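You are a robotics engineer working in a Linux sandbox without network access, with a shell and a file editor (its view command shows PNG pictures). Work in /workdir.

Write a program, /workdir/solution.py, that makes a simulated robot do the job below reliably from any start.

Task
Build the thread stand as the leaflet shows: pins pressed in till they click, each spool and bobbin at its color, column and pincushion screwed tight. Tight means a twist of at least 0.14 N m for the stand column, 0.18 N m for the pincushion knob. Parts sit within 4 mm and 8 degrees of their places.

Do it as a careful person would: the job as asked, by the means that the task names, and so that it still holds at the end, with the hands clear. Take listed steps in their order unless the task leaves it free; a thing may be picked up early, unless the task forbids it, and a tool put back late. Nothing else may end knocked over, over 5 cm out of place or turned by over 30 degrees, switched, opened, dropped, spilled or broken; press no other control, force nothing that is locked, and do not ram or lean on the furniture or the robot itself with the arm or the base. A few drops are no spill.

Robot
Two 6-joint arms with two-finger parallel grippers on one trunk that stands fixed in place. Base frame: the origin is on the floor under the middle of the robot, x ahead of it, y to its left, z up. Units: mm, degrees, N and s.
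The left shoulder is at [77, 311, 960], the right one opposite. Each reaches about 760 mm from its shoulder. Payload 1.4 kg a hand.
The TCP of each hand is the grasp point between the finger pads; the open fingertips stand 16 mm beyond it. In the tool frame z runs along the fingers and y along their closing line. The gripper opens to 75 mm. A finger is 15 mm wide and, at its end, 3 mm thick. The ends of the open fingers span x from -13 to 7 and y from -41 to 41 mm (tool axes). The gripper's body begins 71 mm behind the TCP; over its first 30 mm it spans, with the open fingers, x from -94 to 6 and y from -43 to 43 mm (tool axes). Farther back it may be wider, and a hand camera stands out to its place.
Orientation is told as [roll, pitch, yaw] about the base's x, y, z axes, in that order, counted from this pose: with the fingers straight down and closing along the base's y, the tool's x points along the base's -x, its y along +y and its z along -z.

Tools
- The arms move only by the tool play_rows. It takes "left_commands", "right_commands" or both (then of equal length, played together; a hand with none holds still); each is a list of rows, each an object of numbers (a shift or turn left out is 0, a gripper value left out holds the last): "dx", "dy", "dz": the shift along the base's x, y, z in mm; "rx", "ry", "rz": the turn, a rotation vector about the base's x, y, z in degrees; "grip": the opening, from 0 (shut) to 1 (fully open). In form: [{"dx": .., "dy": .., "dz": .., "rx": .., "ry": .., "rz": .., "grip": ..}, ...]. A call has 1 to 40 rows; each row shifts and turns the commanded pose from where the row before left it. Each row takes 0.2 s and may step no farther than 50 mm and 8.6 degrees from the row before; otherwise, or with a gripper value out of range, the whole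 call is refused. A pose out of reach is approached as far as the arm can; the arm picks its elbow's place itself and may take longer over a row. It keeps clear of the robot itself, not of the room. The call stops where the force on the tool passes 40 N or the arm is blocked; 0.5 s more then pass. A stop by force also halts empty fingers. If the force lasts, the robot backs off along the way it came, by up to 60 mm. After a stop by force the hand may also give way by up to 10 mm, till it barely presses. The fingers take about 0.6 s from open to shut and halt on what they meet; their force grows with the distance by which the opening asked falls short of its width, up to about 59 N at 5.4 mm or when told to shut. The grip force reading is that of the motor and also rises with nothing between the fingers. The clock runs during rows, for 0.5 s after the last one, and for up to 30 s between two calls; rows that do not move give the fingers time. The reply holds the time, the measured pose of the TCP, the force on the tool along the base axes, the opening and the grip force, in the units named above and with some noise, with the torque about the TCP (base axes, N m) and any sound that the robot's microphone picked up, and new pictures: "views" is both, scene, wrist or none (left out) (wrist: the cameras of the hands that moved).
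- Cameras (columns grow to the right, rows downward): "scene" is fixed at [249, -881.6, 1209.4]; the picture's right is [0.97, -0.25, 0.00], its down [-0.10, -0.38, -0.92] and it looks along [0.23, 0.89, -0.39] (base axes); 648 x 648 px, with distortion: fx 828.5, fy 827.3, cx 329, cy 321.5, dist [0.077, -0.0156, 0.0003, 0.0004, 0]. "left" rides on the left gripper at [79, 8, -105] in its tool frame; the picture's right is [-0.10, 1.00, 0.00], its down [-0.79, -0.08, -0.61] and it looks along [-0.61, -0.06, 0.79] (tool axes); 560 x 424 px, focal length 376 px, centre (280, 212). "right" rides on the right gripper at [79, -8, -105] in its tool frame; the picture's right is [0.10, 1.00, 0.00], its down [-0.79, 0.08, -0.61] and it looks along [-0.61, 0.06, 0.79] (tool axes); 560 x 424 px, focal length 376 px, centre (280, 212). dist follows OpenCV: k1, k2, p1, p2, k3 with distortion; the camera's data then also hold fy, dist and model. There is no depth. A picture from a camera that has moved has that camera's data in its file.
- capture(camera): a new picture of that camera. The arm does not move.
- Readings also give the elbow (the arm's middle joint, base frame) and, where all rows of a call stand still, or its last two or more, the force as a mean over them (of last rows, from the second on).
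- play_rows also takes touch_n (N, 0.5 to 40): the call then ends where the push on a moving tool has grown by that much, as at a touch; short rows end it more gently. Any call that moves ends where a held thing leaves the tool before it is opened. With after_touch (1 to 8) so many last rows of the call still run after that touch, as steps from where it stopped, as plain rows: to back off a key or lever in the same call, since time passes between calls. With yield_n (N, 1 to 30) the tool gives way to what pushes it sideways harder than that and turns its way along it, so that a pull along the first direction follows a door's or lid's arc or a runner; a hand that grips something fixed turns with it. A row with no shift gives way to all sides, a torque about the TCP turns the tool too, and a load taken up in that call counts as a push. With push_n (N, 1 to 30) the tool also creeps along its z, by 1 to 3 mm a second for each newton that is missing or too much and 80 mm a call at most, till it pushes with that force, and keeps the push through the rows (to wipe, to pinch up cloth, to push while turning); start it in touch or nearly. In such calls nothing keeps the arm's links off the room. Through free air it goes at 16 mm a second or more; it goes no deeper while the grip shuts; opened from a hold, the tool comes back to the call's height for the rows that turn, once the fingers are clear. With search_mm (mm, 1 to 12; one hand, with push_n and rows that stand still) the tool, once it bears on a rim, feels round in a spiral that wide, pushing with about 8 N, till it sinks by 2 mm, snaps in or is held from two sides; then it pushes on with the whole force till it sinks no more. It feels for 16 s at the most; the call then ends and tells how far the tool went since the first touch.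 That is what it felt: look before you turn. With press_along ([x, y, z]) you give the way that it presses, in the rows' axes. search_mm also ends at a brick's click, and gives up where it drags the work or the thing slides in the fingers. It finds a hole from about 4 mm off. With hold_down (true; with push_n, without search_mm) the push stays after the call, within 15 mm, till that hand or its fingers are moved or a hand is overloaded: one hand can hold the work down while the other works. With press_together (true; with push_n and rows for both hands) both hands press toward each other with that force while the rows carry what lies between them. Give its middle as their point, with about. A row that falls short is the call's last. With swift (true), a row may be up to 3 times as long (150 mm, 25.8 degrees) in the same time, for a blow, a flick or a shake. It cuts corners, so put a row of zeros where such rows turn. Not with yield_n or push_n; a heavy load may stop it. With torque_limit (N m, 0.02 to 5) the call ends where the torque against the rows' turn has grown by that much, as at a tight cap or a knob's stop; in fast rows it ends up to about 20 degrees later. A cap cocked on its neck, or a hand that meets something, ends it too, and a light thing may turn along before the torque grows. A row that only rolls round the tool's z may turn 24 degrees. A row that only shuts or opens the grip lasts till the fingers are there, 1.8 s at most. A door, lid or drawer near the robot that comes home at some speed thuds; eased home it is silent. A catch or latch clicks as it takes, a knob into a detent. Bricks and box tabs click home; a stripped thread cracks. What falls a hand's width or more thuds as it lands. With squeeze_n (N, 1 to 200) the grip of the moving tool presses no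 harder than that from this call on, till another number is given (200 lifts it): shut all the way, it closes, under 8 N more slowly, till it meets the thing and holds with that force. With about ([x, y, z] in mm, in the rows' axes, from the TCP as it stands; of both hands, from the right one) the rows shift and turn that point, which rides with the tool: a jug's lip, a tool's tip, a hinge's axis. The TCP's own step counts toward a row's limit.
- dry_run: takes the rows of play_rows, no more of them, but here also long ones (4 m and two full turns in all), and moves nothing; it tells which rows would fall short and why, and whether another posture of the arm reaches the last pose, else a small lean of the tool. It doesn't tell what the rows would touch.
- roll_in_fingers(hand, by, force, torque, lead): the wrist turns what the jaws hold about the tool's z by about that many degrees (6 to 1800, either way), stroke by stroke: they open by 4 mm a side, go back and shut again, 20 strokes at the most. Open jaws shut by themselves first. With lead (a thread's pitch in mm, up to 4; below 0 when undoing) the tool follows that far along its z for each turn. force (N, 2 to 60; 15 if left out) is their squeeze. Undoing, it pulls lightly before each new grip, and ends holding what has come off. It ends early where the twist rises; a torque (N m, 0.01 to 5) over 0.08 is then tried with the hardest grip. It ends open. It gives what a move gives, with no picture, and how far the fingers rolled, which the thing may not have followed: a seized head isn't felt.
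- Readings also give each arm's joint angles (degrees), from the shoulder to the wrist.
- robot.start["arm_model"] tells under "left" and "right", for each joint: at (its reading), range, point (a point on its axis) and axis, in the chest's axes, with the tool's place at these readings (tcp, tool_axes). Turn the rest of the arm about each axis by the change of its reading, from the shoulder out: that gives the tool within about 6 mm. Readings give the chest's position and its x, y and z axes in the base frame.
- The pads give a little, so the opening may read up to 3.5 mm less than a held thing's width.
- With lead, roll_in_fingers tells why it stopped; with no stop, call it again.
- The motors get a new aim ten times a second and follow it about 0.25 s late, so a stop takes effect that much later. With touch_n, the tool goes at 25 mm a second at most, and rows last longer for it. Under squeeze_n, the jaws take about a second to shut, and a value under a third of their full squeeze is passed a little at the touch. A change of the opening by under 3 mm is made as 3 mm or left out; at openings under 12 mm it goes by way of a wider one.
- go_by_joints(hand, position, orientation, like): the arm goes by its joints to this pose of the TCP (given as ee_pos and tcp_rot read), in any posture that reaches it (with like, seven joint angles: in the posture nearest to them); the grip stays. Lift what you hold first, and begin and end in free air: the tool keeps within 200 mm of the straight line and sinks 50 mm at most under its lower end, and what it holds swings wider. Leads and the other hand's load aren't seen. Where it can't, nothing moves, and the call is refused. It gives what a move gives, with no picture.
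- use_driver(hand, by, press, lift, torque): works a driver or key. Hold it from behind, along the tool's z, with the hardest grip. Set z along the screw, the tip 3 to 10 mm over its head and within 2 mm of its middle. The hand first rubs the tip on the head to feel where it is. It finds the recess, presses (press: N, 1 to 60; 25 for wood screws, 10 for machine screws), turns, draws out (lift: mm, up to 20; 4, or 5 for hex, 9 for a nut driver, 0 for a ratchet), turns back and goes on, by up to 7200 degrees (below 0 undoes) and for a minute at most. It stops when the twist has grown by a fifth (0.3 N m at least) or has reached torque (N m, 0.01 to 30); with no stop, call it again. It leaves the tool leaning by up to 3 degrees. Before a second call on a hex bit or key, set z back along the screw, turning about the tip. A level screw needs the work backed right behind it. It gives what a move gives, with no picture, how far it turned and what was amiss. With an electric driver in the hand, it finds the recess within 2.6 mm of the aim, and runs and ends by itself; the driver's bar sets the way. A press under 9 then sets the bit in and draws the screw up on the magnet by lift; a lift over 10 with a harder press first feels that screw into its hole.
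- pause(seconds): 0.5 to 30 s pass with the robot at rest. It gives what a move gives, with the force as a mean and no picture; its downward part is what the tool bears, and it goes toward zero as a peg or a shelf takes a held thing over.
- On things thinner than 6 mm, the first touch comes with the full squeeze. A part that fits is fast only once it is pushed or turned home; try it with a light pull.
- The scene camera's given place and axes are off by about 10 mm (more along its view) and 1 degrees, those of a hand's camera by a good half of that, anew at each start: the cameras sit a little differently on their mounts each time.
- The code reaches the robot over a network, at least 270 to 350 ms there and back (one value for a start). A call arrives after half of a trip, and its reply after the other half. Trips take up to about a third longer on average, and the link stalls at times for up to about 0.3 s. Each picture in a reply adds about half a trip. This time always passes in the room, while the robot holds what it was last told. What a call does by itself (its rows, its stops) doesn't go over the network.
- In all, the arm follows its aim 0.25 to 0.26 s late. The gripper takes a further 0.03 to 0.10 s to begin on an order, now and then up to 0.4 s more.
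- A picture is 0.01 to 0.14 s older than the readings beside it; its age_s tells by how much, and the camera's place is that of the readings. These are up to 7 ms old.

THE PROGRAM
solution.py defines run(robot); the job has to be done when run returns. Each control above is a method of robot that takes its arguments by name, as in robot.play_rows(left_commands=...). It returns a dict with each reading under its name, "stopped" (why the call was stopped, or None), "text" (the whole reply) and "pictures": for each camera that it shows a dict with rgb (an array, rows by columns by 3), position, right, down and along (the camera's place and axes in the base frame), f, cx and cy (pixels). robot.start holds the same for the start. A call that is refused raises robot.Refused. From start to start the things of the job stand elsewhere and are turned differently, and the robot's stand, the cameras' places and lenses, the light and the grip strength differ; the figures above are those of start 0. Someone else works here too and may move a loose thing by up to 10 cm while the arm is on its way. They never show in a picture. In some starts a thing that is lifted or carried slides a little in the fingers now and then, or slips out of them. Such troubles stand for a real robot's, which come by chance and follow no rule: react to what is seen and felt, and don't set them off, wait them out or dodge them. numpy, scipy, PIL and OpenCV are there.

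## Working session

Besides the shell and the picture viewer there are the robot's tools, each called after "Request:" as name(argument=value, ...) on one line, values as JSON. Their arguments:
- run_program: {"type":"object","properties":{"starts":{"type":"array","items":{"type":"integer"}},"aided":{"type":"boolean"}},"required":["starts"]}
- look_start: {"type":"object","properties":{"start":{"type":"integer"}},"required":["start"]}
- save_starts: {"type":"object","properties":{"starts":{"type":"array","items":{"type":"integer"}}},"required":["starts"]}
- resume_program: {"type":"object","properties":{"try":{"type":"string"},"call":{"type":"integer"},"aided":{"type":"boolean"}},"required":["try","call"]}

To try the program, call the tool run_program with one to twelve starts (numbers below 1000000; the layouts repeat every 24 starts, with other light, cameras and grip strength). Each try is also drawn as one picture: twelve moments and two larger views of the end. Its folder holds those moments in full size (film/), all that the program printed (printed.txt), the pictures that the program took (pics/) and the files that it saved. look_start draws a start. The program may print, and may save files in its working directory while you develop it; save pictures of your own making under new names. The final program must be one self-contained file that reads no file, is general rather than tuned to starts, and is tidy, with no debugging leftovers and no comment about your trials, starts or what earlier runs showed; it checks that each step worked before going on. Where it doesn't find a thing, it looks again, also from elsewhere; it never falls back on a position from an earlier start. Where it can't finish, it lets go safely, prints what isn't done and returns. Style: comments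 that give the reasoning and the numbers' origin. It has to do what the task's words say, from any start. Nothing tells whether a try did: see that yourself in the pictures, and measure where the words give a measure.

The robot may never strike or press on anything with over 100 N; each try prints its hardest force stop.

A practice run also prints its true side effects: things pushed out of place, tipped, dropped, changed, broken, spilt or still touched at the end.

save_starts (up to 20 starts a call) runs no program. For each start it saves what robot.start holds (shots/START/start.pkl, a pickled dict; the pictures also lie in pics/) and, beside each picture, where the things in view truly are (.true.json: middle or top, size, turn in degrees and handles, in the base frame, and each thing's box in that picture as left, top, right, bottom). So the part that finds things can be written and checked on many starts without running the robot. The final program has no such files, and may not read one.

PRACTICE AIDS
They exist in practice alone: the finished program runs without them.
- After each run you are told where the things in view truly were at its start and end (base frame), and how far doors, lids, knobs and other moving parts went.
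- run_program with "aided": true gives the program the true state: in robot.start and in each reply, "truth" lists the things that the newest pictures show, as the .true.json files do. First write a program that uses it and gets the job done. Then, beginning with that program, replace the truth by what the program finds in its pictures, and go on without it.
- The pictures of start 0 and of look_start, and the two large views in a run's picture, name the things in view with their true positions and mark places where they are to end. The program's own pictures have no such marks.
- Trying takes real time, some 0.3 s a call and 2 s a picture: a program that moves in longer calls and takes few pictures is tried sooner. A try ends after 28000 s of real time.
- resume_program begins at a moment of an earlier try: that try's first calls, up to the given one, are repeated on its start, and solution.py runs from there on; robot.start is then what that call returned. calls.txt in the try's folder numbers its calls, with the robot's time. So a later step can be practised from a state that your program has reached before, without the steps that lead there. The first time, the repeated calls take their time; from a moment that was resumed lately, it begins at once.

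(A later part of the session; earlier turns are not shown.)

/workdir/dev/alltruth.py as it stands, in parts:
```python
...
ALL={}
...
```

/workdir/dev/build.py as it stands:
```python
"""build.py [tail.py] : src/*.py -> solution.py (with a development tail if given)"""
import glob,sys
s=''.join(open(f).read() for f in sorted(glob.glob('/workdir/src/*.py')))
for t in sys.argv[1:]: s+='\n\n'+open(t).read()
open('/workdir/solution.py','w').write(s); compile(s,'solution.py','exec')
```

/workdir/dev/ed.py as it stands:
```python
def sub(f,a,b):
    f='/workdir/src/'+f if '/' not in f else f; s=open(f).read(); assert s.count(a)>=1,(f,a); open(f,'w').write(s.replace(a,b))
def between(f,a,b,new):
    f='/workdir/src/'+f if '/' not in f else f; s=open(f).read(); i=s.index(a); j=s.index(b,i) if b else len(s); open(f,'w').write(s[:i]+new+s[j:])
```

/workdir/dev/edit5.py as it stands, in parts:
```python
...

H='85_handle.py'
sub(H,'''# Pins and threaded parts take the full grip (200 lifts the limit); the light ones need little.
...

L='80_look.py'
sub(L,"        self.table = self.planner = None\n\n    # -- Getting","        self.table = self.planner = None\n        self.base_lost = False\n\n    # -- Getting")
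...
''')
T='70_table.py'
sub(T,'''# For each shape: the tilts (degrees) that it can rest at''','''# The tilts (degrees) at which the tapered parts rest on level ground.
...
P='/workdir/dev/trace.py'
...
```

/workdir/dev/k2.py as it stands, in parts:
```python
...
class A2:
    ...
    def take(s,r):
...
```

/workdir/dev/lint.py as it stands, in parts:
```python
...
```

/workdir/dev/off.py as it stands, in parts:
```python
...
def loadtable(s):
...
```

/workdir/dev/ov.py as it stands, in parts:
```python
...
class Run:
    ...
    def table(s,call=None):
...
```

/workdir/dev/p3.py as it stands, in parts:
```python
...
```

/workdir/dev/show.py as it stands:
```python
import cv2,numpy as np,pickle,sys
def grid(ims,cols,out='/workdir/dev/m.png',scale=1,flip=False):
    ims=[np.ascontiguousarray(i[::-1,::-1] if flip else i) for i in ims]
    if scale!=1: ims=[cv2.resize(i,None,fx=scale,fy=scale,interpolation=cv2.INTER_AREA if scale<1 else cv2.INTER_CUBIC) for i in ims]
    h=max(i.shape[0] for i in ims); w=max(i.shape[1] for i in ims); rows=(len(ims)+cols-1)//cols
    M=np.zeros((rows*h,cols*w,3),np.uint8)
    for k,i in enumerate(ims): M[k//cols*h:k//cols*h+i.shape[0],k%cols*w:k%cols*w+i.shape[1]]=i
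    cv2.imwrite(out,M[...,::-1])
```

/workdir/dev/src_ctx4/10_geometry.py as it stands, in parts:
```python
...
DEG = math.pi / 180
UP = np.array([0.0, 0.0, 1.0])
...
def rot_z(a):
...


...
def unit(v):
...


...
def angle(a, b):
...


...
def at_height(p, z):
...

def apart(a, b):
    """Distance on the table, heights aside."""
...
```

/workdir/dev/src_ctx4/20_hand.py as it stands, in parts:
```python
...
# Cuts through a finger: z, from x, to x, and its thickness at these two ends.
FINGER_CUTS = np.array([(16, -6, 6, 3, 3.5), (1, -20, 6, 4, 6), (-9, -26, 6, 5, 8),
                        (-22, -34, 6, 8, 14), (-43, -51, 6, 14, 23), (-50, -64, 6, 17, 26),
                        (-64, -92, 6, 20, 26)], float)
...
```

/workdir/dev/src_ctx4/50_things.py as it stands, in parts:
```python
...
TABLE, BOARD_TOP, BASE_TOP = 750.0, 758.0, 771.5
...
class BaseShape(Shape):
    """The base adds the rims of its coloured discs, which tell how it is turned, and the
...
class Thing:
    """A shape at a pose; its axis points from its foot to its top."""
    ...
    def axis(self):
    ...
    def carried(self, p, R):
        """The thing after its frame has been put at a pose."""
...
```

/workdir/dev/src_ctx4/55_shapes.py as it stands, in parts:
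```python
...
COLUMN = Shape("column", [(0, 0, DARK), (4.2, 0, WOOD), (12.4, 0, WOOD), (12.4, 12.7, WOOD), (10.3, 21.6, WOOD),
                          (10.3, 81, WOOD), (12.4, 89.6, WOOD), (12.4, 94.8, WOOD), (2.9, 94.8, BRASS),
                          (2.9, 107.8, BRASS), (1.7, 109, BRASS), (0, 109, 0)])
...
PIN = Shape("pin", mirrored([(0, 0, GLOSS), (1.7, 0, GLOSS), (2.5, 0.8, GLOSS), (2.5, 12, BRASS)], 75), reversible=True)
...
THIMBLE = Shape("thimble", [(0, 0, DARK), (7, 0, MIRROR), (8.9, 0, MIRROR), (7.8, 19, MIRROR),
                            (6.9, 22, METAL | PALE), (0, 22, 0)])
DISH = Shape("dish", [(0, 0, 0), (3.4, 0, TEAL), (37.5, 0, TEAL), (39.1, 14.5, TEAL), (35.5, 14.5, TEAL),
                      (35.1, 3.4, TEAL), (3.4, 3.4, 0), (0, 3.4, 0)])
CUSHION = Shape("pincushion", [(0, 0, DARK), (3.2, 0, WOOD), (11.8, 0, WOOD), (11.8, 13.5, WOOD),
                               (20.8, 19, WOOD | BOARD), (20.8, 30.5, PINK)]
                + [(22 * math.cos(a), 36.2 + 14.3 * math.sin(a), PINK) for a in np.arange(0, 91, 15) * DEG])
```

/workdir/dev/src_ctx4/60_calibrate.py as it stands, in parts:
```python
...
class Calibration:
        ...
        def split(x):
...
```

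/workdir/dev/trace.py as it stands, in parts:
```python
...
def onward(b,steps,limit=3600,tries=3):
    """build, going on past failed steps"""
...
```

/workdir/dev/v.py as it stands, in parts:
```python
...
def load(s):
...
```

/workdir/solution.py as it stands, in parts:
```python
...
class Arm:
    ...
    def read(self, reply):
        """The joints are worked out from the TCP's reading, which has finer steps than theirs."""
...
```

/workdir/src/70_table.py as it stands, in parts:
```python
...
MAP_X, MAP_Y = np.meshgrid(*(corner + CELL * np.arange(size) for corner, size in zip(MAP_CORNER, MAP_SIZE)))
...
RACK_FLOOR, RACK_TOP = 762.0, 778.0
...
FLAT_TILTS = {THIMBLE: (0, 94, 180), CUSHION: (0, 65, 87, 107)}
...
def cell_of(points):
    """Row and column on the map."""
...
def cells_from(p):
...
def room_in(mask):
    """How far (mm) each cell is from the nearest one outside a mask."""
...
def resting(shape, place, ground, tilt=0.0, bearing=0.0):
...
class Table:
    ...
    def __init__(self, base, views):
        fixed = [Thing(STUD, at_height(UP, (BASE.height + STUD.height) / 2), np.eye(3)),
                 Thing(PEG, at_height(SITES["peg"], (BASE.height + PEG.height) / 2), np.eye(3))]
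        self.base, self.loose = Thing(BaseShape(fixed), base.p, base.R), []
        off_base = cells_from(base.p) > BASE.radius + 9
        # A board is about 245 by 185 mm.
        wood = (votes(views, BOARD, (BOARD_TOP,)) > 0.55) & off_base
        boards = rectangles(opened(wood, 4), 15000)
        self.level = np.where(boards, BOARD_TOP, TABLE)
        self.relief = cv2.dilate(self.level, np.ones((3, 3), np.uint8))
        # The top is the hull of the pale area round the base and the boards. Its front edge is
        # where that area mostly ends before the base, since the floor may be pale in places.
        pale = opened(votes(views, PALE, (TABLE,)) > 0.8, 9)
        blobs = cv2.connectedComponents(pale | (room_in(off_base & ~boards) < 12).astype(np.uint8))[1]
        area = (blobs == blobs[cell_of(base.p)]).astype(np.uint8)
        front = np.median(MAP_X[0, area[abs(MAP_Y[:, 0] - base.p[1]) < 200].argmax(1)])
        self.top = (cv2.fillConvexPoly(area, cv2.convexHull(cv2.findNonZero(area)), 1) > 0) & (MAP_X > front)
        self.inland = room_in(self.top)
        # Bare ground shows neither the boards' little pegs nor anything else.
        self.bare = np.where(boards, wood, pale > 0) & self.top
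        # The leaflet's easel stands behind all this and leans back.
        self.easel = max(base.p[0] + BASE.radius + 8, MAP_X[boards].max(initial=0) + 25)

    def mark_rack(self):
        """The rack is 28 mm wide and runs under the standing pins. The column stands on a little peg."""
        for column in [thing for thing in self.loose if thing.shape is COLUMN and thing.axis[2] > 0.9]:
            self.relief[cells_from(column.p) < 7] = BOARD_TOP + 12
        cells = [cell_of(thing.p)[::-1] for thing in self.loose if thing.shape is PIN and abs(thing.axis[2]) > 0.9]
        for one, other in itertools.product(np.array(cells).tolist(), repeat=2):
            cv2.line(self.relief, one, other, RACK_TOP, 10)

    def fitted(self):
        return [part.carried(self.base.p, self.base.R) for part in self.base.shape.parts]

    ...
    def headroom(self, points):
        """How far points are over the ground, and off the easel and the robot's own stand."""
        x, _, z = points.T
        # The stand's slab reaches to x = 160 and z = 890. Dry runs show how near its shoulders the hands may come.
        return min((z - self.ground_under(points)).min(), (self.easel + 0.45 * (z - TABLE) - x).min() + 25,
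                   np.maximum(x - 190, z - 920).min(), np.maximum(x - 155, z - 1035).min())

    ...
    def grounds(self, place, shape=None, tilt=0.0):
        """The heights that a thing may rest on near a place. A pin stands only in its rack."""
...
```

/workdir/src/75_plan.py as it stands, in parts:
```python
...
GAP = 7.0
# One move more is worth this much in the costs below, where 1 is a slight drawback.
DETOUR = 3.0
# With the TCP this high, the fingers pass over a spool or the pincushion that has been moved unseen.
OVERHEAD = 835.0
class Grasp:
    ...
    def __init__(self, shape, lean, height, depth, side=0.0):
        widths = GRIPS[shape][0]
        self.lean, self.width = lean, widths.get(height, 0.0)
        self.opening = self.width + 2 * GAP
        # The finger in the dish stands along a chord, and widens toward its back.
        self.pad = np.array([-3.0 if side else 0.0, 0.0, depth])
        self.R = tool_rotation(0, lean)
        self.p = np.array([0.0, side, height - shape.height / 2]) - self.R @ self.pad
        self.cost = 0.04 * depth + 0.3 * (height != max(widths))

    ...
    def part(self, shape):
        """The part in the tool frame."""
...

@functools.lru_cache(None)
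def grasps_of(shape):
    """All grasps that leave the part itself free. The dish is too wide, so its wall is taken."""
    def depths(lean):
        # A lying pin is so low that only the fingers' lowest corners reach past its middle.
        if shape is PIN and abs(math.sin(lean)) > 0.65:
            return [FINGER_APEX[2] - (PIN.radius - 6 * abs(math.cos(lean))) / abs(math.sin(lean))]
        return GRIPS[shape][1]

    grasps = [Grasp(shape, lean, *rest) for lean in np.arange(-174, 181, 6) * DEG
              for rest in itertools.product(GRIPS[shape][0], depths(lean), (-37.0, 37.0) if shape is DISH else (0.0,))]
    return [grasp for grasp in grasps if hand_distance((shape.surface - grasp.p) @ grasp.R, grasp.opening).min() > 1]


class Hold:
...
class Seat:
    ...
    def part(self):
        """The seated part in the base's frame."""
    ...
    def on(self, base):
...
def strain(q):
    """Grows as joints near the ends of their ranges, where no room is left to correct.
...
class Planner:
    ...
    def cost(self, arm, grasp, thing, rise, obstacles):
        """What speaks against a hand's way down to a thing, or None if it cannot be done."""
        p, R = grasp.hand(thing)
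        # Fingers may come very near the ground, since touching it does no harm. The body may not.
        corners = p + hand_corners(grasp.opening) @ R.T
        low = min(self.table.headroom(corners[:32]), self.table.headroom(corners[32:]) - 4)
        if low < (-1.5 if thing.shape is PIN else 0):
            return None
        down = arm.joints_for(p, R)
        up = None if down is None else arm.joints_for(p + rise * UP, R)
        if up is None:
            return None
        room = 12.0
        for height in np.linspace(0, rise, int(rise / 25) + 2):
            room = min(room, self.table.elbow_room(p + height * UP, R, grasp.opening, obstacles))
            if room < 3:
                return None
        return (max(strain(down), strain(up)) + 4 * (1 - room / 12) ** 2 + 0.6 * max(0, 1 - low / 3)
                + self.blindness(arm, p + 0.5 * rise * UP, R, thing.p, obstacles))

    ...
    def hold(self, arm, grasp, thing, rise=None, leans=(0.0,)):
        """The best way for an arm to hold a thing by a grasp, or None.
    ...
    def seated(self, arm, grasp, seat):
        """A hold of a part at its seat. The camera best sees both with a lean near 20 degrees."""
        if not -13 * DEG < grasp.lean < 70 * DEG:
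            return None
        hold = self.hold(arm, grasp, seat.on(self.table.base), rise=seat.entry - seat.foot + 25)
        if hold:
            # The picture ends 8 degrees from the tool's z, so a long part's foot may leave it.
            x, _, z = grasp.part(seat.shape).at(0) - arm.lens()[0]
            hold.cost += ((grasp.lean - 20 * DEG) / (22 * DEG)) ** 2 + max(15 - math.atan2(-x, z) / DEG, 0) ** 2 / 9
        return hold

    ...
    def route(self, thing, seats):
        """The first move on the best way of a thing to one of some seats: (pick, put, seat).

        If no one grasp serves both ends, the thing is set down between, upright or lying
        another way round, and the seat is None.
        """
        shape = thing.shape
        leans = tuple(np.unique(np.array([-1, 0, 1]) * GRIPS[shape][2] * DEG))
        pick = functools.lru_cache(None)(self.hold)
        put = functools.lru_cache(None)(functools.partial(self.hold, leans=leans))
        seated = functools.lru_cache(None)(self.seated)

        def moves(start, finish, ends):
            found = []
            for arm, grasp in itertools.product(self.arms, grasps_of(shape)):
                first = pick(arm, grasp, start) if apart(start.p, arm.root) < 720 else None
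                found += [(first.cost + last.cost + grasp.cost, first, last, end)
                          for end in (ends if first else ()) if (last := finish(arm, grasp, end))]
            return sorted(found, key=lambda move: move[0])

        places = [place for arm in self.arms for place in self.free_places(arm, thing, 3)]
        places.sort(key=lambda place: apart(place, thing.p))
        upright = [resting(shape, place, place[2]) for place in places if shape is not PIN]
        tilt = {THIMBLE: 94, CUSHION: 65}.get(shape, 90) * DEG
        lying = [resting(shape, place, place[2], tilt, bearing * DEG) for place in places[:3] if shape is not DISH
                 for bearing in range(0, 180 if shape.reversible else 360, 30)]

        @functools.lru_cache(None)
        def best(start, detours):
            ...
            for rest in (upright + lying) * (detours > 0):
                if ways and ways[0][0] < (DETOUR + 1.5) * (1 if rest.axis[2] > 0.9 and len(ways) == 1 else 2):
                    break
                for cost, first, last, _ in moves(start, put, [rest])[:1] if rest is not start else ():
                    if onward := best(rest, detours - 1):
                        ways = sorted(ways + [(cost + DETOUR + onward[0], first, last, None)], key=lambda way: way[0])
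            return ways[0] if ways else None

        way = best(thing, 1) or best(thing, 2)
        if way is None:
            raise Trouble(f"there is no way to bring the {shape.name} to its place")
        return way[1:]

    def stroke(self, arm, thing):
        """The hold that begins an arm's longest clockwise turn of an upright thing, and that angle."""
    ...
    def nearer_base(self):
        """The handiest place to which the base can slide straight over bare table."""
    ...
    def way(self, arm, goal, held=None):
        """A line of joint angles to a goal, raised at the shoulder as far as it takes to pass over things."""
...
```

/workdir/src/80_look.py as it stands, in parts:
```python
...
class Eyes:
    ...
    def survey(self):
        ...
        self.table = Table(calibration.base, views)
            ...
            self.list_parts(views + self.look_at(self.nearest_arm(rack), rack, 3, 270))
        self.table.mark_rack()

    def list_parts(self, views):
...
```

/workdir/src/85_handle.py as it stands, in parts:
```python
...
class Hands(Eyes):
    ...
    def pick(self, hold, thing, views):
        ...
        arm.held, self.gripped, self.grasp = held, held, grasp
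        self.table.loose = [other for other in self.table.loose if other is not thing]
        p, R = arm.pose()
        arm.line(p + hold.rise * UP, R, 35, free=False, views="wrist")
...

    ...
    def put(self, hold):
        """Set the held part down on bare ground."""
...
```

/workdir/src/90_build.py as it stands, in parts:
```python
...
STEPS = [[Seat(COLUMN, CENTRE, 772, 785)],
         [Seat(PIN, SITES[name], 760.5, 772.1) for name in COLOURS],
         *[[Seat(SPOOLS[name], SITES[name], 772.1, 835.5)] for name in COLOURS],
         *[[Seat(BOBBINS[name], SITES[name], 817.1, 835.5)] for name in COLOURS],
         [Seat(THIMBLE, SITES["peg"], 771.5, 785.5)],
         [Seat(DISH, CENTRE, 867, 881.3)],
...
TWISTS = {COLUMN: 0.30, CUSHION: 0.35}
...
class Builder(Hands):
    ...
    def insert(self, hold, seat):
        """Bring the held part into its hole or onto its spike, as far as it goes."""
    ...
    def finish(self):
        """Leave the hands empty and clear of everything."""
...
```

```bash
cd /workdir && python - <<'EOF'
import sys; sys.path.insert(0,'dev')
from ed import *
sub('70_table.py',"The stand's slab reaches to x = 160 and z = 890. Dry runs show how near its shoulders the hands may come.","The stand's slab reaches to x = 160 and z = 890; the arms refuse to come much nearer to the shoulders.")
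EOF
cat > dev/d5.py <<'EOF'
from off import *
for s in eval(sys.argv[1]):
    arms,tb=loadtable(s); tb.inland=room_in(tb.top); P=Planner(list(arms.values()),tb); t0=time.time(); o=[]
    tb.loose=[t for t in tb.loose if t.shape is not THIMBLE or tb.level[cell_of(t.p)]>750]
    p0=tb.base.p.copy(); n=P.nearer_base()
    if apart(n,p0)>25: tb.base.p=n
    for seats in STEPS:
        seats=list(seats); k=0
        while seats and k<12:
            k+=1; sh=seats[0].shape; th=sorted([t for t in tb.loose if t.shape is sh],key=lambda t:apart(t.p,tb.base.p))
            if not th: o.append('none:'+sh.name); tb.base.shape.parts+=[x.part() for x in seats]; break
            th=th[0]
            if sh is THIMBLE and th.axis[2]<-.5: th.R=np.eye(3); th.p[2]+=4
            tilt=angle(th.axis,UP); flat=min(np.array(FLAT_TILTS.get(sh,(0,90,180)))*DEG,key=lambda f:abs(f-tilt))
            if abs(flat-tilt)<(12 if sh is not DISH else 5)*DEG:
                flat=0 if sh.reversible and flat>2 else flat
                r=min([resting(sh,th.p,g,flat,math.atan2(*th.axis[1::-1])) for g in tb.grounds(th.p,sh,flat)],key=lambda r:abs(r.p[2]-th.p[2])); th.p,th.R=r.p,r.R
            t1=time.time()
            try: pick,put,seat=P.route(th,seats)
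            except Trouble: o.append(f'FAIL {sh.name} t{angle(th.axis,UP)/DEG:.0f} {th.p[:2].astype(int)}'); pick=None; seat=seats[0]
            tb.loose.remove(th)
            if pick:
                c=pick.cost+put.cost
                if not seat or c>3 or put.grasp.lean>45*DEG: o.append(f"{'' if seat else '*'}{sh.name[0] if ' ' in sh.name else ''}{sh.name.split()[-1][:3]}{pick.arm.side[0].upper()}{pick.grasp.lean/DEG:.0f}"+(f':{c:.0f}' if c>3 else '')+(f'(t{angle(put.thing.axis,UP)/DEG:.0f})' if not seat and put.thing.axis[2]<.7 else ''))
            if seat:
                seats.remove(seat); tb.base.shape.parts.append(seat.part())
                if sh in TWISTS:
                    sw=max(P.stroke(a,seat.on(tb.base).carried(4*UP,np.eye(3)))[1] for a in P.arms)/DEG
                    if sw<100: o.append('SWEEP%.0f'%sw)
            else: tb.loose.insert(0,put.thing if put.thing.axis[2]<.7 else resting(sh,put.thing.p,tb.level[cell_of(put.thing.p)]))
    print(s,'%.0fs'%(time.time()-t0),p0[:2].astype(int),tb.base.p[:2].astype(int),' '.join(o),flush=True)
EOF
python dev/build.py; cd dev; (timeout 560 python d5.py '[0,2,4,5,7,8,9]' > d5a.txt 2>&1 &) ; timeout 560 python d5.py '[10,12,14,15,16,20,21]' > d5b.txt 2>&1; sleep 5; cat d5a.txt d5b.txt
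```

```text
0 32s [519  34] [445   9] *rspoL42 *bspoL72 thiR30:5
2 36s [507 113] [358  87] *bspoL60 *pbobL66
4 28s [493 -32] [349 -18] none:thimble
5 27s [624   2] [448   0] *pspoL54 pspoR48
7 30s [563  61] [400  48] *rspoL-54 *bspoL-60
8 26s [528   0] [370   9] *pspoL-48 pinR48
9 25s [577 -53] [388 -21] *gbobL-42 none:thimble
10 35s [513 105] [373  78] *gspoL-60 none:thimble
12 31s [594 144] [409 108] pinL54:3 *gspoL-54 FAIL thimble t0 [ 493 -172]
14 25s [533 139] [409 105] none:thimble
15 26s [627 -30] [457 -30] none:pin *gspoL42 bspoL48:7 gbobL30:3 bbobL30:3
16 32s [509  40] [364  54] *rspoL-48 *bspoL-42
20 27s [493 111] [403  96] *rspoL-48 *pbobL72
21 30s [498  -9] [367   0] *bspoL72
```

```bash
cd /workdir/dev && cat > q1.py <<'EOF'
from off import *
from alltruth import ALL
for s in (12,0,14):
    arms,tb=loadtable(s); tb.inland=room_in(tb.top); P=Planner(list(arms.values()),tb)
    print(s,[ (x['name'],np.round(x['centre'])) for x in ALL[s] if 'thimble' in x['name']] if isinstance(ALL[s],list) else {k:v for k,v in ALL[s].items() if 'thim' in k})
    for t in tb.loose:
        if t.shape in (THIMBLE,PIN,COLUMN,DISH,CUSHION): print('  ',t.shape.name,t.p.round(),t.axis.round(2),tb.relief[cell_of(t.p)])
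EOF
python q1.py 2>&1 | tail -40
```

```text
12 [('thimble', array([ 487., -174.,  769.]))]
   dish [390. -42. 763.] [-0.  0.  1.] 758.0
   column [ 435. -240.  812.] [0.01 0.01 1.  ] 758.0
   pincushion [494. -55. 783.] [-0.  0.  1.] 758.0
   pin [ 524. -157.  803.] [-0.02 -0.    1.  ] 778.0
   pin [ 518. -195.  802.] [-0.02  0.    1.  ] 778.0
   pin [534. -83. 800.] [-0.01  0.    1.  ] 778.0
   pin [ 532. -121.  800.] [-0.02  0.    1.  ] 778.0
   pin [517. -85. 801.] [0.02 0.01 1.  ] 778.0
   thimble [ 493. -173.  768.] [-0.04 -0.    1.  ] 758.0
0 [('thimble', array([ 522., -342.,  769.]))]
   dish [ 520. -137.  766.] [-0.  0.  1.] 758.0
   column [ 490. -339.  813.] [0. 0. 1.] 758.0
   pincushion [ 459. -233.  783.] [ 0. -0.  1.] 758.0
   pin [ 591. -270.  803.] [-0.05  0.01  1.  ] 778.0
   pin [ 601. -234.  800.] [-0.01  0.01  1.  ] 778.0
   pin [ 581. -305.  798.] [-0.02  0.01  1.  ] 778.0
   pin [ 569. -341.  795.] [0.01 0.   1.  ] 778.0
   pin [ 611. -197.  796.] [ 0.01 -0.01  1.  ] 778.0
   thimble [ 527. -342.  767.] [-0.03  0.04  1.  ] 758.0
14 [('thimble', array([ 557., -186.,  761.]))]
   dish [413. -58. 766.] [0. 0. 1.] 758.0
   column [ 441. -226.  814.] [-0.  0.  1.] 758.0
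   pincushion [ 376. -216.  784.] [-0.01  0.    1.  ] 758.0
   pin [515. -55. 799.] [-0.  0.  1.] 778.0
   pin [515. -92. 800.] [-0.  0.  1.] 778.0
   pin [ 516. -166.  798.] [0. 0. 1.] 778.0
   pin [ 516. -129.  800.] [-0. -0.  1.] 778.0
   pin [ 517. -203.  799.] [0.01 0.   1.  ] 778.0
   thimble [ 558. -196.  760.] [-0.03  0.04  1.  ] 750.0
```

```bash
cd /workdir/dev && cat > q1.py <<'EOF'
from off import *
for s in (12,14,0):
    arms,tb=loadtable(s); tb.inland=room_in(tb.top); P=Planner(list(arms.values()),tb); tb.base.p=P.nearer_base()
    t=[t for t in tb.loose if t.shape is THIMBLE][0]; t.R=np.eye(3); t.p[2]=tb.level[cell_of(t.p)]+11; tb.loose=[x for x in tb.loose if x.shape in(THIMBLE,DISH,CUSHION)]
    for seats in STEPS[:-3]: tb.base.shape.parts+=[x.part() for x in seats]
    r,c=cell_of(t.p); print(s,t.p); print((tb.relief[r-3:r+4:3,c-10:c+11]-750).astype(int))
    for a in P.arms:
        print(a.side,'pick',[(round(g.lean/DEG),int(g.pad[2]),round(h.cost,1)) for g in grasps_of(t.shape) if (h:=P.hold(a,g,t))])
        print(a.side,'seat',[(round(g.lean/DEG),int(g.pad[2]),round(h.cost,1)) for g in grasps_of(t.shape) if (h:=P.seated(a,g,STEPS[-3][0]))])
EOF
python q1.py 2>&1 | sed 's/np.float64//g' | cut -c1-420; cd ..; python dev/sm.py 032 | cut -c1-600
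```

```text
12 [ 493.34 -172.54  769.  ]
[[ 8  8  8  8  8  8  8  8  8  8  8  8  8 28 28 28 28 28 28 28 28]
 [ 8  8  8  8  8  8  8  8  8  8  8  8  8 28 28 28 28 28 28 28 28]
 [ 8  8  8  8  8  8  8  8  8  8  8  8  8 28 28 28 28 28 28 28 28]]
left pick []
left seat [(-12, 5, (3.4)), (-12, 10, (2.5)), (-12, 12, (2.4)), (-6, 5, (2.5)), (-6, 10, (1.8)), (-6, 12, (1.7)), (0, 5, (1.8)), (0, 10, (1.2)), (0, 12, (1.2)), (6, 5, (1.5)), (6, 10, (1.1)), (6, 12, (1.1)), (18, 12, (1.8)), (24, 10, (0.2)), (24, 12, (0.1)), (30, 10, (0.3)), (30, 12, (0.3)), (36, 10, (0.6)), (36, 12, (0.6)), (42, 5, (1.7)), (42, 10, (1.1)), (42, 12, (1.1)), (48, 5, (2.2)), (48, 10, (1.7)), (48, 12, (
right pick []
right seat [(-12, 5, (4.5)), (-12, 10, (2.9)), (-12, 12, (2.8)), (-6, 5, (2.7)), (-6, 10, (2.3)), (-6, 12, (2.3)), (0, 5, (3.2)), (0, 10, (3.0)), (0, 12, (3.1)), (6, 5, (3.2)), (6, 10, (3.0)), (6, 12, (3.1)), (12, 5, (3.7)), (12, 10, (3.6)), (12, 12, (3.8)), (18, 10, (2.2)), (18, 12, (1.5)), (24, 10, (0.2)), (24, 12, (0.2)), (30, 10, (0.3)), (30, 12, (0.3)), (36, 10, (0.7)), (36, 12, (0.7)), (42, 5, (1.7)), (42, 10, 
14 [ 557.82 -196.39  761.  ]
[[28 28  8  8  8  0  0  0  0  0  0  0  0  0  0  0  0  0  0  0  0]
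 [28 28  8  8  8  0  0  0  0  0  0  0  0  0  0  0  0  0  0  0  0]
 [28 28  8  8  8  0  0  0  0  0  0  0  0  0  0  0  0  0  0  0  0]]
left pick []
left seat [(-12, 5, (2.8)), (-12, 10, (2.3)), (-12, 12, (2.3)), (-6, 5, (2.1)), (-6, 10, (1.6)), (-6, 12, (1.6)), (0, 5, (1.4)), (0, 10, (1.0)), (0, 12, (1.0)), (6, 5, (1.1)), (6, 10, (0.6)), (6, 12, (0.6)), (12, 5, (1.5)), (12, 10, (0.4)), (12, 12, (0.4)), (18, 10, (2.6)), (18, 12, (2.0)), (24, 10, (0.3)), (24, 12, (0.3)), (30, 10, (0.4)), (30, 12, (0.4)), (36, 10, (0.7)), (36, 12, (0.7)), (42, 5, (1.7)), (42, 10, (
right pick [(-6, 12, (1.0)), (0, 12, (1.2)), (6, 12, (1.9)), (12, 5, (1.1)), (12, 10, (0.6)), (12, 12, (0.6)), (18, 5, (0.5)), (18, 10, (0.0)), (18, 12, (0.0)), (24, 5, (0.5)), (24, 10, (0.0)), (24, 12, (0.0)), (30, 5, (0.5)), (30, 10, (0.0)), (30, 12, (0.0)), (36, 5, (0.5)), (36, 10, (0.0)), (36, 12, (0.0)), (42, 5, (0.4)), (42, 10, (0.0)), (42, 12, (0.0)), (48, 5, (0.4)), (48, 10, (0.2)), (48, 12, (0.0))]
right seat []
0 [ 527.41 -342.13  769.  ]
[[ 8  8  8  8  8  8  8  8  8  8  8  8  8  8  8  8  8  8  8  8 28]
 [ 8  8  8  8  8  8  8  8  8  8  8  8  8  8  8  8  8  8  8 28 28]
 [ 8  8  8  8  8  8  8  8  8  8  8  8  8  8  8  8  8  8  8  8 28]]
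left pick []
left seat [(18, 10, (4.2)), (18, 12, (4.2)), (24, 12, (3.1)), (30, 10, (2.8)), (30, 12, (2.8))]
right pick [(-42, 5, (0.7)), (-42, 10, (0.3)), (-42, 12, (0.3)), (-36, 5, (0.8)), (-36, 10, (0.3)), (-36, 12, (0.3)), (-30, 5, (0.8)), (-30, 10, (0.3)), (-30, 12, (0.3)), (-24, 5, (0.8)), (-24, 10, (0.3)), (-24, 12, (0.3)), (-18, 5, (0.7)), (-18, 10, (0.2)), (-18, 12, (0.2)), (-12, 5, (0.6)), (-12, 10, (0.2)), (-12, 12, (0.2)), (-6, 5, (0.5)), (-6, 10, (0.2)), (-6, 12, (0.2)), (0, 5, (0.4)), (0, 10, (0.2)), (0, 12, (
right seat [(30, 10, (5.1)), (30, 12, (5.1))]
032_start1 |drag|col <base is not where it was p59>|col looks1 T0.39|pin|pin h=8.2p88 <hand skids while it presses p89>|pin h=8.1p91 looks1 <hand skids while it presses p92>|pin h=8.9p94 looks1 <hand skids while it presses p95> GAVEUP|rspo|rbobx2|thi <right arm cannot go straight there p131> put|thix3|dis|cushx4 T0.47|drag h=-1.7p209 t1918 cpu114
032_start4 |drag|colx5 T0.46|pin <base is not where it was p85> put|pin|pin <there is no way to bring pin to its place p103>|pin <there is no way to bring pin to its place p105>|pin <there is no way to bring pin to its place p107> GAVEUP|yspo|ybobx4 h=-1.8p144|thi <there is no way to bring thimble to its place p146>|thi <there is no way to bring thimble to its place p148>|thi <there is no way to bring thimble to its place p150> GAVEUP|dis|cush <base is not where it was p187>|cush looks1 T0.46|drag t1845 cpu103
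032_start8 |drag|col T0.38|pinx2|pin|pin|rspo|yspo|rbob h=-2.2p141|ybob|thi|dis|cush T0.44|drag t1881 cpu119
032_start9 |drag|col T0.65|pinx3|pin STOP: stopped in row 2 (right hand): the arm  <right arm was stopped: stopped in row 2 (right hand): arm wa p95> put|pinx3|pin|rspo|yspo|rbob|ybob|thi <there is no way to bring thimble to its place p179>|thi <there is no way to bring thimble to its place p181>|thi <there is no way to bring thimble to its place p183> GAVEUP|disx2|drag t1611 cpu94
032_start14 |drag|colx2 T0.44|pin|pinx2|pinx4|rspo|yspo|rbob h=-2.6p153|ybob|thi put|thi|dis|drag h=-1.7p198 t1578 cpu102
032_start21 |drag|col T0.69|pin|pin|pin|rspo|yspo|rbob h=-2.6p133|ybob <yellow bobbin is not where it was p137>|ybob missx2|thi <thimble is not in its place p176>|thi miss <there is no way to bring thimble to its place p184>|thi <there is no way to bring thimble to its place p186> GAVEUP|disx3|drag t1589 cpu114
032_start33 |drag t248 cpu61
```

```bash
cd /workdir/dev && cat > q1.py <<'EOF'
from off import *
from alltruth import ALL
for s in range(24):
    L=ALL[s]; pins=np.array([x['centre'][:2] for x in L if x['name']=='spool pin']); th=[x for x in L if x['name']=='thimble']
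    if len(pins)<2 or not th: print(s,'n/a',len(pins)); continue
    c=pins.mean(0); u,sv,vt=np.linalg.svd(pins-c); o=[]
    for x in L:
        if x['name'] in('thimble','notions dish','pincushion knob','stand column'):
            d=(np.array(x['centre'][:2])-c)@vt.T; o.append('%s %.0f,%.0f'%(x['name'][:4],abs(d[0]),abs(d[1])))
    print(s,len(pins),o,th[0].get('tilt'))
EOF
python q1.py; cat > q2.py <<'EOF'
from ov import *
import glob
for d in sorted(glob.glob('/workdir/runs/032_start*')):
    d=d.split('/')[-1]; S=[r for r in pickle.load(open('/dev/null','rb'))] if 0 else None
    r=Run(d); 
    f=open(f'/workdir/runs/{d}/rec.pkl','rb')
    while True:
        x=pickle.load(f)
        if x[0]=='state': break
    pins=np.array([k[1] for k in x[2]['loose'] if k[0]=='pin']); c=pins.mean(0); u,sv,vt=np.linalg.svd((pins-c)[:,:2]); print(d,((pins-c)[:,:2]@vt.T).T.round(1).tolist(),pins[:,2].round())
EOF
python q2.py
```

```text
0 3 ['noti 70,105', 'thim 124,41'] 0
1 3 ['noti 45,139', 'thim 120,120'] 0
2 3 ['noti 57,82', 'thim 153,119'] 0
3 3 ['noti 17,159', 'thim 74,31'] 0
4 3 ['noti 58,86', 'thim 150,38'] 94
5 3 ['noti 72,121', 'thim 147,16'] 0
6 4 ['noti 62,77', 'thim 132,131'] 0
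7 3 ['noti 62,141', 'thim 54,39'] 0
8 3 ['noti 69,135', 'thim 35,27'] 0
9 3 ['noti 158,168', 'thim 78,186'] 94
10 4 ['noti 52,90', 'thim 151,10'] 94
11 3 ['noti 55,156', 'thim 142,35'] 0
12 3 ['noti 57,150', 'thim 57,26'] 0
13 3 ['noti 18,115', 'thim 94,42'] 0
14 3 ['noti 36,102', 'thim 105,39'] 0
15 2 ['noti 172,129', 'thim 58,24', 'stan 38,78'] 0
16 3 ['noti 80,166', 'thim 141,6'] 0
17 3 ['noti 41,160', 'thim 62,35'] 0
18 3 ['noti 51,110', 'thim 113,30'] 0
19 3 ['noti 41,152', 'thim 58,54'] 0
20 3 ['noti 53,141', 'thim 38,57'] 0
21 3 ['noti 5,173', 'thim 36,33'] 0
22 3 ['noti 68,79', 'thim 131,141'] 0
23 n/a 4
032_start1 [[-74.9, 37.7, 0.1, -38.0, 75.0], [-0.2, -0.4, -0.7, 0.8, 0.4]] [798. 798. 798. 797. 798.]
032_start14 [[37.3, -74.7, 0.4, -37.0, 74.1], [0.0, 0.4, -1.3, 0.3, 0.6]] [800. 799. 800. 800. 799.]
032_start21 [[-0.0, -74.7, 37.2, 74.8, -37.2], [0.3, -0.4, -0.0, -0.2, 0.4]] [799. 799. 799. 799. 799.]
032_start33 [[0.1, -74.7, -37.4, 75.2, 36.8], [0.0, -0.0, 0.2, 0.4, -0.6]] [800. 799. 799. 800. 801.]
032_start4 [[-0.4, -74.4, -37.5, 37.0, 75.3], [0.3, -0.1, -0.2, 0.1, -0.2]] [798. 798. 800. 799. 800.]
032_start8 [[-36.8, 36.4, -75.1, 75.2, 0.4], [-0.1, 0.0, 0.1, 0.1, -0.1]] [799. 799. 799. 798. 799.]
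032_start9 [[-18.8, -56.1, 18.7, 56.2], [0.2, -0.1, 0.0, -0.1]] [799. 799. 798. 799.]
```

```bash
cd /workdir && python - <<'EOF'
import sys; sys.path.insert(0,'dev')
from ed import *
T='70_table.py'
between(T,'    def mark_rack','    def fitted','''    def take(self, thing):
        """A part leaves the table. The column leaves a little peg behind, and the pins their rack,
        which is 28 mm wide and ends 17 mm beyond them."""
        self.loose = [other for other in self.loose if other is not thing]
        if thing.shape is COLUMN and thing.axis[2] > 0.9:
            self.relief[cells_from(thing.p) < 7] = BOARD_TOP + 12
        if thing.shape is PIN and abs(thing.axis[2]) > 0.9:
            for other in [site for site in self.rack if 30 < apart(site, thing.p) < 160]:
                (x, y, _), (dx, dy, _) = (thing.p + other) / 2, unit(at_height(thing.p - other, 0))
                along, across = (MAP_X - x) * dx + (MAP_Y - y) * dy, (MAP_X - x) * dy - (MAP_Y - y) * dx
                self.relief[(abs(along) < apart(thing.p, other) / 2 + 17) & (abs(across) < 14)] = RACK_TOP
            self.rack.append(thing.p)

''')
sub(T,"self.base, self.loose = Thing(BaseShape(fixed), base.p, base.R), []","self.base, self.loose, self.rack = Thing(BaseShape(fixed), base.p, base.R), [], []")
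sub('80_look.py',"        self.table.mark_rack()\n","")
sub('85_handle.py',"        self.table.loose = [other for other in self.table.loose if other is not thing]\n","        self.table.take(thing)\n")
sub('20_hand.py',"FINGER_CUTS = np.array([(16, -6, 6, 3, 3.5), (1, -20, 6, 4, 6), (-9, -26, 6, 5, 8),\n                        (-22,","FINGER_CUTS = np.array([(16, -6, 6, 3, 3.5), (8, -13, 6, 3.5, 4.8), (1, -20, 6, 4, 6), (-9, -26, 6, 5, 8),\n                        (-22,")
sub('75_plan.py',"corners[:32]), self.table.headroom(corners[32:])","corners[:40]), self.table.headroom(corners[40:])")
sub('75_plan.py','''        # The finger in the dish stands along a chord, and widens toward its back.
        self.pad = np.array([-3.0 if side else 0.0, 0.0, depth])''','''        # The fingers widen toward their backs, which have to clear the dish's wall, or the rack behind the thimble.
        self.pad = np.array([-3.0 if shape in (DISH, THIMBLE) else 0.0, 0.0, depth])''')
EOF
grep -n "FINGER_CUTS" src/*.py | cut -c1-160; python dev/build.py; cd dev; cat > q1.py <<'EOF'
from off import *
arms,tb0=loadtable(12)
for gap in (22,23,24,26):
  for yaw in (0,10,-20):
    arms,tb=loadtable(12); tb.inland=room_in(tb.top); P=Planner(list(arms.values()),tb); tb.base.p=P.nearer_base(); tb.rack=[]
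    tb.relief=cv2.dilate(tb.level,np.ones((3,3),np.uint8))
    t=[t for t in tb.loose if t.shape is THIMBLE][0]; t.R=np.eye(3); t.p[2]=769; tb.loose=[x for x in tb.loose if x.shape in(THIMBLE,DISH,CUSHION)]
    for k in range(-2,3): tb.take(Thing(PIN,t.p+rot_z(yaw*DEG)@[gap,37.4*k+10,30],np.eye(3)))
    a=P.arms[1]; print(gap,yaw,[(round(g.lean/DEG),int(g.pad[2]),float(round(h.cost,1))) for g in grasps_of(t.shape) if (h:=P.hold(a,g,t))][:12])
EOF
python q1.py; python p3.py
```

```text
src/20_hand.py:10:FINGER_CUTS = np.array([(16, -6, 6, 3, 3.5), (8, -13, 6, 3.5, 4.8), (1, -20, 6, 4, 6), (-9, -26, 6, 5, 8),
src/20_hand.py:33:    fingers = [finger_corners(cut, opening, side) for cut in FINGER_CUTS for side in (-1, 1)]
src/20_hand.py:40:    depths, backs, _, _, thicknesses = FINGER_CUTS[::-1].T
src/40_view.py:79:                  for side in (-1, 1) for pair in zip(FINGER_CUTS, FINGER_CUTS[1:])]
22 0 [(24, 12, 0.5), (30, 12, 0.3), (36, 12, 0.2), (42, 12, 0.0), (48, 12, 0.0)]
22 10 [(24, 12, 0.5), (30, 12, 0.3), (36, 12, 0.2), (42, 12, 0.0), (48, 12, 0.0)]
22 -20 [(24, 12, 0.5), (30, 12, 0.1), (36, 10, 0.6), (36, 12, 0.1), (42, 10, 0.2), (42, 12, 0.1), (48, 10, 0.2), (48, 12, 0.1)]
23 0 [(18, 12, 0.0), (24, 10, 0.0), (24, 12, 0.0), (30, 10, 0.0), (30, 12, 0.0), (36, 10, 0.0), (36, 12, 0.0), (42, 10, 0.1), (42, 12, 0.0), (48, 10, 0.2), (48, 12, 0.0), (54, 10, 0.2)]
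23 10 [(18, 12, 0.0), (24, 10, 0.0), (24, 12, 0.0), (30, 10, 0.0), (30, 12, 0.0), (36, 10, 0.0), (36, 12, 0.0), (42, 10, 0.1), (42, 12, 0.0), (48, 10, 0.2), (48, 12, 0.0)]
23 -20 [(24, 12, 0.0), (30, 10, 0.1), (30, 12, 0.1), (36, 10, 0.1), (36, 12, 0.1), (42, 10, 0.2), (42, 12, 0.1), (48, 10, 0.2), (48, 12, 0.1)]
24 0 [(18, 12, 0.0), (24, 10, 0.0), (24, 12, 0.0), (30, 10, 0.0), (30, 12, 0.0), (36, 10, 0.0), (36, 12, 0.0), (42, 10, 0.1), (42, 12, 0.0), (48, 10, 0.2), (48, 12, 0.0), (54, 10, 0.2)]
24 10 [(18, 12, 0.0), (24, 10, 0.0), (24, 12, 0.0), (30, 10, 0.0), (30, 12, 0.0), (36, 10, 0.0), (36, 12, 0.0), (42, 10, 0.1), (42, 12, 0.0), (48, 10, 0.1), (48, 12, 0.0)]
24 -20 [(18, 12, 0.0), (24, 10, 0.0), (24, 12, 0.0), (30, 10, 0.1), (30, 12, 0.1), (36, 10, 0.1), (36, 12, 0.0), (42, 10, 0.1), (42, 12, 0.0), (48, 10, 0.2), (48, 12, 0.0), (54, 12, 0.0)]
26 0 [(-6, 10, 2.9), (-6, 12, 2.7), (0, 10, 0.5), (0, 12, 0.3), (6, 10, 0.0), (6, 12, 0.0), (12, 5, 0.5), (12, 10, 0.0), (12, 12, 0.0), (18, 10, 0.0), (18, 12, 0.0), (24, 10, 0.0)]
26 10 [(-6, 10, 4.2), (-6, 12, 4.0), (0, 10, 0.5), (0, 12, 0.4), (6, 10, 0.0), (6, 12, 0.0), (12, 5, 0.5), (12, 10, 0.0), (12, 12, 0.0), (18, 10, 0.0), (18, 12, 0.0), (24, 10, 0.0)]
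26 -20 [(-6, 10, 1.8), (-6, 12, 1.4), (0, 10, 0.4), (0, 12, 0.2), (6, 10, 0.0), (6, 12, 0.0), (12, 5, 0.6), (12, 10, 0.0), (12, 12, 0.0), (18, 10, 0.0), (18, 12, 0.0), (24, 10, 0.0)]
032_start4
   right lean-84 d12 az-0 c0.4 -> right lean-84 d12 az88 c1.3 [ 433 -378] t79 4s
   right lean54 d12 az-93 c0.1 -> right lean54 d12 az64 c4.6 SEAT t0 1s
032_start9
   right lean-96 d12 az3 c0.0 -> right lean-96 d12 az-150 c0.3 [ 352 -534] t94 5s
   right lean54 d12 az30 c0.2 -> right lean54 d12 az58 c2.6 SEAT t0 0s
032_start21
   left lean84 d12 az-157 c0.3 -> left lean84 d12 az-90 c0.1 [436 234] t94 17s
   left lean66 d12 az-90 c0.1 -> left lean66 d12 az23 c0.8 [406 444] t15 2s
   left lean24 d10 az23 c0.0 -> left lean24 d10 az34 c0.4 SEAT t0 1s
032_start4
   right lean-60 d17 az-18 c0.6 -> right lean-60 d17 az90 c0.9 [ 409 -300] t90 2s
   right lean48 d18 az-90 c0.7 -> right lean48 d18 az71 c1.7 SEAT t0 0s
```

```bash
cd /workdir && python - <<'EOF'
import sys; sys.path.insert(0,'dev')
from ed import *
P='75_plan.py'
sub(P,'''        return (max(strain(down), strain(up)) + 4 * (1 - room / 12) ** 2 + 0.6 * max(0, 1 - low / 3)
''','''        # A finger that comes down 3 mm off should not land on the rack or on a board's edge either.
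        astray = (corners[:24, None] + [(3, 0, 0), (-3, 0, 0), (0, 3, 0), (0, -3, 0)]).reshape(-1, 3)
        return (max(strain(down), strain(up)) + 4 * (1 - room / 12) ** 2 + 0.6 * max(0, 1 - low / 3)
                + 1.5 * (self.table.headroom(astray) < -2)
''')
sub(P,'''        """A hold of a part at its seat. The camera best sees both with a lean near 20 degrees."""''','''        """A hold of a part at its seat. The camera best sees both with a lean near 20 degrees;
        beyond 36 it looks too flatly along the base."""''')
sub(P,'''            hold.cost += ((grasp.lean - 20 * DEG) / (22 * DEG)) ** 2 + max(15 - math.atan2(-x, z) / DEG, 0) ** 2 / 9
''','''            hold.cost += max(15 - math.atan2(-x, z) / DEG, 0) ** 2 / 9
            hold.cost += ((grasp.lean / DEG - 20) / 22) ** 2 + (max(grasp.lean / DEG - 36, 0) / 8) ** 2
''')
EOF
python dev/build.py; python dev/lint.py; cd dev; python p3.py; (timeout 500 python d5.py '[1,3,5,6,8,11,13]' > d5a.txt 2>&1 &) ; timeout 500 python d5.py '[15,17,19,22,23,9]' > d5b.txt 2>&1; sleep 25; cat d5a.txt d5b.txt
```

```text
032_start4
   right lean-84 d12 az-1 c1.7 -> right lean-84 d12 az88 c1.3 [ 433 -378] t79 5s
   right lean54 d12 az-93 c0.1 -> right lean54 d12 az0 c1.8 [ 433 -378] t0 1s
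   right lean24 d10 az0 c0.0 -> right lean24 d10 az-44 c0.7 SEAT t0 1s
032_start9
   right lean-96 d12 az3 c0.0 -> right lean-96 d12 az-150 c0.3 [ 352 -534] t94 7s
   right lean54 d12 az30 c0.2 -> right lean54 d12 az33 c1.9 [ 352 -534] t15 1s
   right lean24 d10 az-39 c0.0 -> right lean24 d10 az-14 c0.2 SEAT t0 1s
032_start21
   left lean84 d12 az-157 c0.3 -> left lean84 d12 az-90 c0.1 [436 234] t94 19s
   left lean66 d12 az-90 c0.1 -> left lean66 d12 az23 c0.8 [406 444] t15 2s
   left lean24 d10 az23 c0.0 -> left lean24 d10 az34 c0.4 SEAT t0 1s
032_start4
   right lean-60 d17 az-18 c0.6 -> right lean-60 d17 az90 c0.9 [ 409 -300] t90 5s
   right lean48 d18 az-90 c0.7 -> right lean48 d18 az71 c4.0 SEAT t0 0s
1 28s [501  66] [415  30] 
3 34s [537   9] [376   3] 
5 27s [624   2] [448   0] pspoL24:5
6 33s [544  78] [394  45] *gspoL-48
8 34s [528   0] [370   9] *pspoL-48 *pinR54
11 31s [496  57] [367  36] *bspoL-42
15 33s [627 -30] [457 -30] none:pin *gspoL42 gspoR42:3 *bspoL48 gbobL30:3 bbobL30:3
17 36s [516  16] [367   0] *rspoL-42
19 34s [467  69] [361  57] none:pin *rspoL-54
22 23s [523 118] [463 108] pinR42:4 pinR48:7
23 32s [510  48] [358  30] 
9 27s [577 -53] [388 -21] *gbobL-42 none:thimble
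```

```bash
cd /workdir && python - <<'EOF'
import sys; sys.path.insert(0,'dev')
from ed import *
P='75_plan.py'
between(P,'''        @functools.lru_cache(None)
        def best(start, detours):''','''        way = best(thing, 1)''','''        @functools.lru_cache(None)
        def best(start, detours):
            """(cost, pick, put, seat) of the cheapest way found with so many detours at most."""
            # The hardest seat comes first, since each part that is fitted is in the way of the next.
            ways = sorted((move for seat in seats for move in moves(start, seated, seat)), key=lambda way: -way[0])[:1]
            for rest in (upright + lying) * (detours > 0):
                if ways and ways[0][0] < (detour + 1.5) * (1 if rest.axis[2] > 0.9 and len(ways) == 1 else 2):
                    break
                for cost, first, last, _ in moves(start, put, rest) if rest is not start else ():
                    if onward := best(rest, detours - 1):
                        ways = sorted(ways + [(cost + detour + onward[0], first, last, None)], key=lambda way: way[0])
            return ways[0] if ways else None

''')
between(P,'''        def moves(start, finish, ends):''','''        places = [place for arm''','''        def moves(start, finish, end):
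            """The cheapest move from a start to an end, in a list that is empty if there is none."""
            found = [(first.cost + last.cost + grasp.cost, first, last, end)
                     for arm in self.arms if apart(start.p, arm.root) < 720 for grasp in grasps_of(shape)
                     if (first := pick(arm, grasp, start)) and (last := finish(arm, grasp, end))]
            return sorted(found, key=lambda move: move[0])[:1]

''')
sub(P,'''        shape = thing.shape
        leans =''','''        # One move more is worth this much, where 1 is a slight drawback. A pin is hard to pick up once it lies.
        shape, detour = thing.shape, 12 if thing.shape is PIN else 3
        leans =''')
sub(P,'''# One move more is worth this much in the costs below, where 1 is a slight drawback.
DETOUR = 3.0
''','')
EOF
python dev/build.py; python dev/lint.py; cd dev; cat > d7.py <<'EOF'
from off import *
from alltruth import ALL
for s in eval(sys.argv[1]):
    arms,tb=loadtable(s); tb.inland=room_in(tb.top); tb.rack=[]; P=Planner(list(arms.values()),tb); t0=time.time(); o=[]
    tb.loose=[t for t in tb.loose if t.shape is not THIMBLE or tb.level[cell_of(t.p)]>750]
    p0=tb.base.p.copy(); n=P.nearer_base()
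    if apart(n,p0)>25: tb.base.p=n
    tb.loose=[t for t in tb.loose if t.shape is not COLUMN]; tb.base.shape.parts.append(STEPS[0][0].part())
    seats=list(STEPS[1]); pins=sorted([t for t in tb.loose if t.shape is PIN],key=lambda t:apart(t.p,tb.base.p))
    for t in pins: t.R=np.eye(3); t.p[2]=799.5
    for k in range(5):
        th=pins[min(k,len(pins)-1)]
        if th not in tb.loose: tb.loose.append(th)
        try: pick,put,seat=P.route(th,seats)
        except Trouble: o.append('FAIL'); seat=None; pick=None
        tb.loose.remove(th)
        if pick: o.append(f"{'' if seat else '*'}{pick.arm.side[0].upper()}{pick.grasp.lean/DEG:.0f}:{pick.cost:.1f}+{put.cost:.1f}")
        seat=seat or seats[0]; seats.remove(seat); tb.base.shape.parts.append(seat.part())
    print(s,'%.0fs'%(time.time()-t0),p0[:2].astype(int),tb.base.p[:2].astype(int),'r%.0f'%apart(tb.base.p,P.arms[1].root),' '.join(o),flush=True)
EOF
(timeout 500 python d7.py 'LAYOUTS[:12]' > d5a.txt 2>&1 &) ; timeout 500 python d7.py 'LAYOUTS[12:]' > d5b.txt 2>&1; sleep 15; cat d5a.txt d5b.txt
```

```text
0 6s [519  34] [445   9] r494 R36:0.0+2.4 R30:0.2+0.2 R30:0.0+0.2 R30:0.0+0.2 R24:0.0+0.0
1 10s [501  66] [415  30] r485 R24:0.0+1.2 R24:0.0+0.1 R24:0.0+0.0 R18:0.0+0.0 R24:0.0+0.0
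2 11s [507 113] [358  87] r488 L36:0.0+0.5 R24:0.0+0.4 R30:0.0+0.2 R18:0.0+0.0 R18:0.0+0.0
3 10s [537   9] [376   3] r438 R24:0.0+0.1 R18:0.0+0.0 R18:0.0+0.0 R18:0.0+0.0 R18:0.0+0.0
4 9s [493 -32] [349 -18] r404 R18:0.0+0.0 R18:0.0+0.0 R18:0.0+0.0 R18:0.0+0.0 R18:0.0+0.0
5 7s [624   2] [448   0] r490 R24:0.9+1.3 R30:0.0+0.3 R24:0.7+0.1 R24:0.1+0.0 R24:0.0+0.0
6 9s [544  78] [394  45] r480 R24:0.9+0.9 R24:0.0+0.1 R18:0.0+0.0 R18:0.0+0.0 R18:0.0+0.0
7 9s [563  61] [400  48] r487 R24:0.0+0.9 R36:0.0+0.6 R24:0.0+0.0 R18:0.0+0.0 R18:0.0+0.0
8 10s [528   0] [370   9] r438 R24:0.0+0.1 R18:0.0+0.0 R18:0.0+0.0 R18:0.0+0.0 R18:0.0+0.0
9 9s [577 -53] [388 -21] r431 R18:0.0+0.0 R18:0.0+0.0 R18:0.0+0.0 R18:0.0+0.0 R18:0.0+0.0
10 9s [513 105] [373  78] r491 L36:0.0+0.6 L36:0.3+0.6 R24:0.0+0.0 R24:0.0+0.0 R18:0.0+0.0
11 9s [496  57] [367  36] r455 R24:0.0+0.1 R18:0.0+0.0 R18:0.0+0.0 R18:0.0+0.0 R18:0.0+0.0
12 10s [594 144] [409 108] r537 L42:0.3+1.9 R36:0.0+1.2 R36:0.0+0.7 R24:0.0+0.0 R18:0.0+0.0
13 11s [431 111] [352  63] r466 R24:0.0+0.2 R24:0.0+0.1 R24:0.0+0.1 R18:0.0+0.0 R18:0.0+0.0
14 10s [533 139] [409 105] r535 L36:0.2+0.6 R30:0.0+0.2 R30:0.0+0.2 R18:0.0+0.0 R18:0.0+0.0
15 7s [627 -30] [457 -30] r480 R24:0.1+0.6 R24:0.0+0.1 R24:0.0+0.1 R24:0.1+0.0 R24:0.1+0.0
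16 10s [509  40] [364  54] r467 R24:0.0+0.4 R24:0.0+0.2 R18:0.0+0.0 R18:0.0+0.0 R18:0.0+0.0
17 9s [516  16] [367   0] r429 R18:0.0+0.0 R18:0.0+0.0 R18:0.0+0.0 R18:0.0+0.0 R18:0.0+0.0
19 9s [467  69] [361  57] r467 R24:0.0+0.2 R24:0.0+0.1 R18:0.0+0.0 R18:0.0+0.0 R18:0.0+0.0
20 10s [493 111] [403  96] r524 L36:0.5+0.5 R36:0.0+1.0 R24:0.0+0.0 R24:0.0+0.0 R18:0.0+0.0
21 10s [498  -9] [367   0] r429 R18:0.0+0.0 R18:0.0+0.0 R18:0.0+0.0 R18:0.0+0.0 R18:0.0+0.0
22 8s [523 118] [463 108] r573 L42:0.3+1.7 R42:0.0+4.1 R36:0.0+0.7 R36:0.0+0.5 R24:0.0+0.1
23 9s [510  48] [358  30] r445 R24:0.0+0.1 R18:0.0+0.0 R24:0.0+0.0 R18:0.0+0.0 R18:0.0+0.0
```

```bash
cd /workdir && cp -r src dev/src_ctx6 && python dev/build.py dev/trace.py && python - <<'EOF'
import re
s=open('/workdir/solution.py').read(); ns={}; exec(compile(s,'solution.py','exec'),ns); print(ns['run'])
EOF
```

```text
<function dev.<locals>.run at 0x7f56fa7cf6a0>
```

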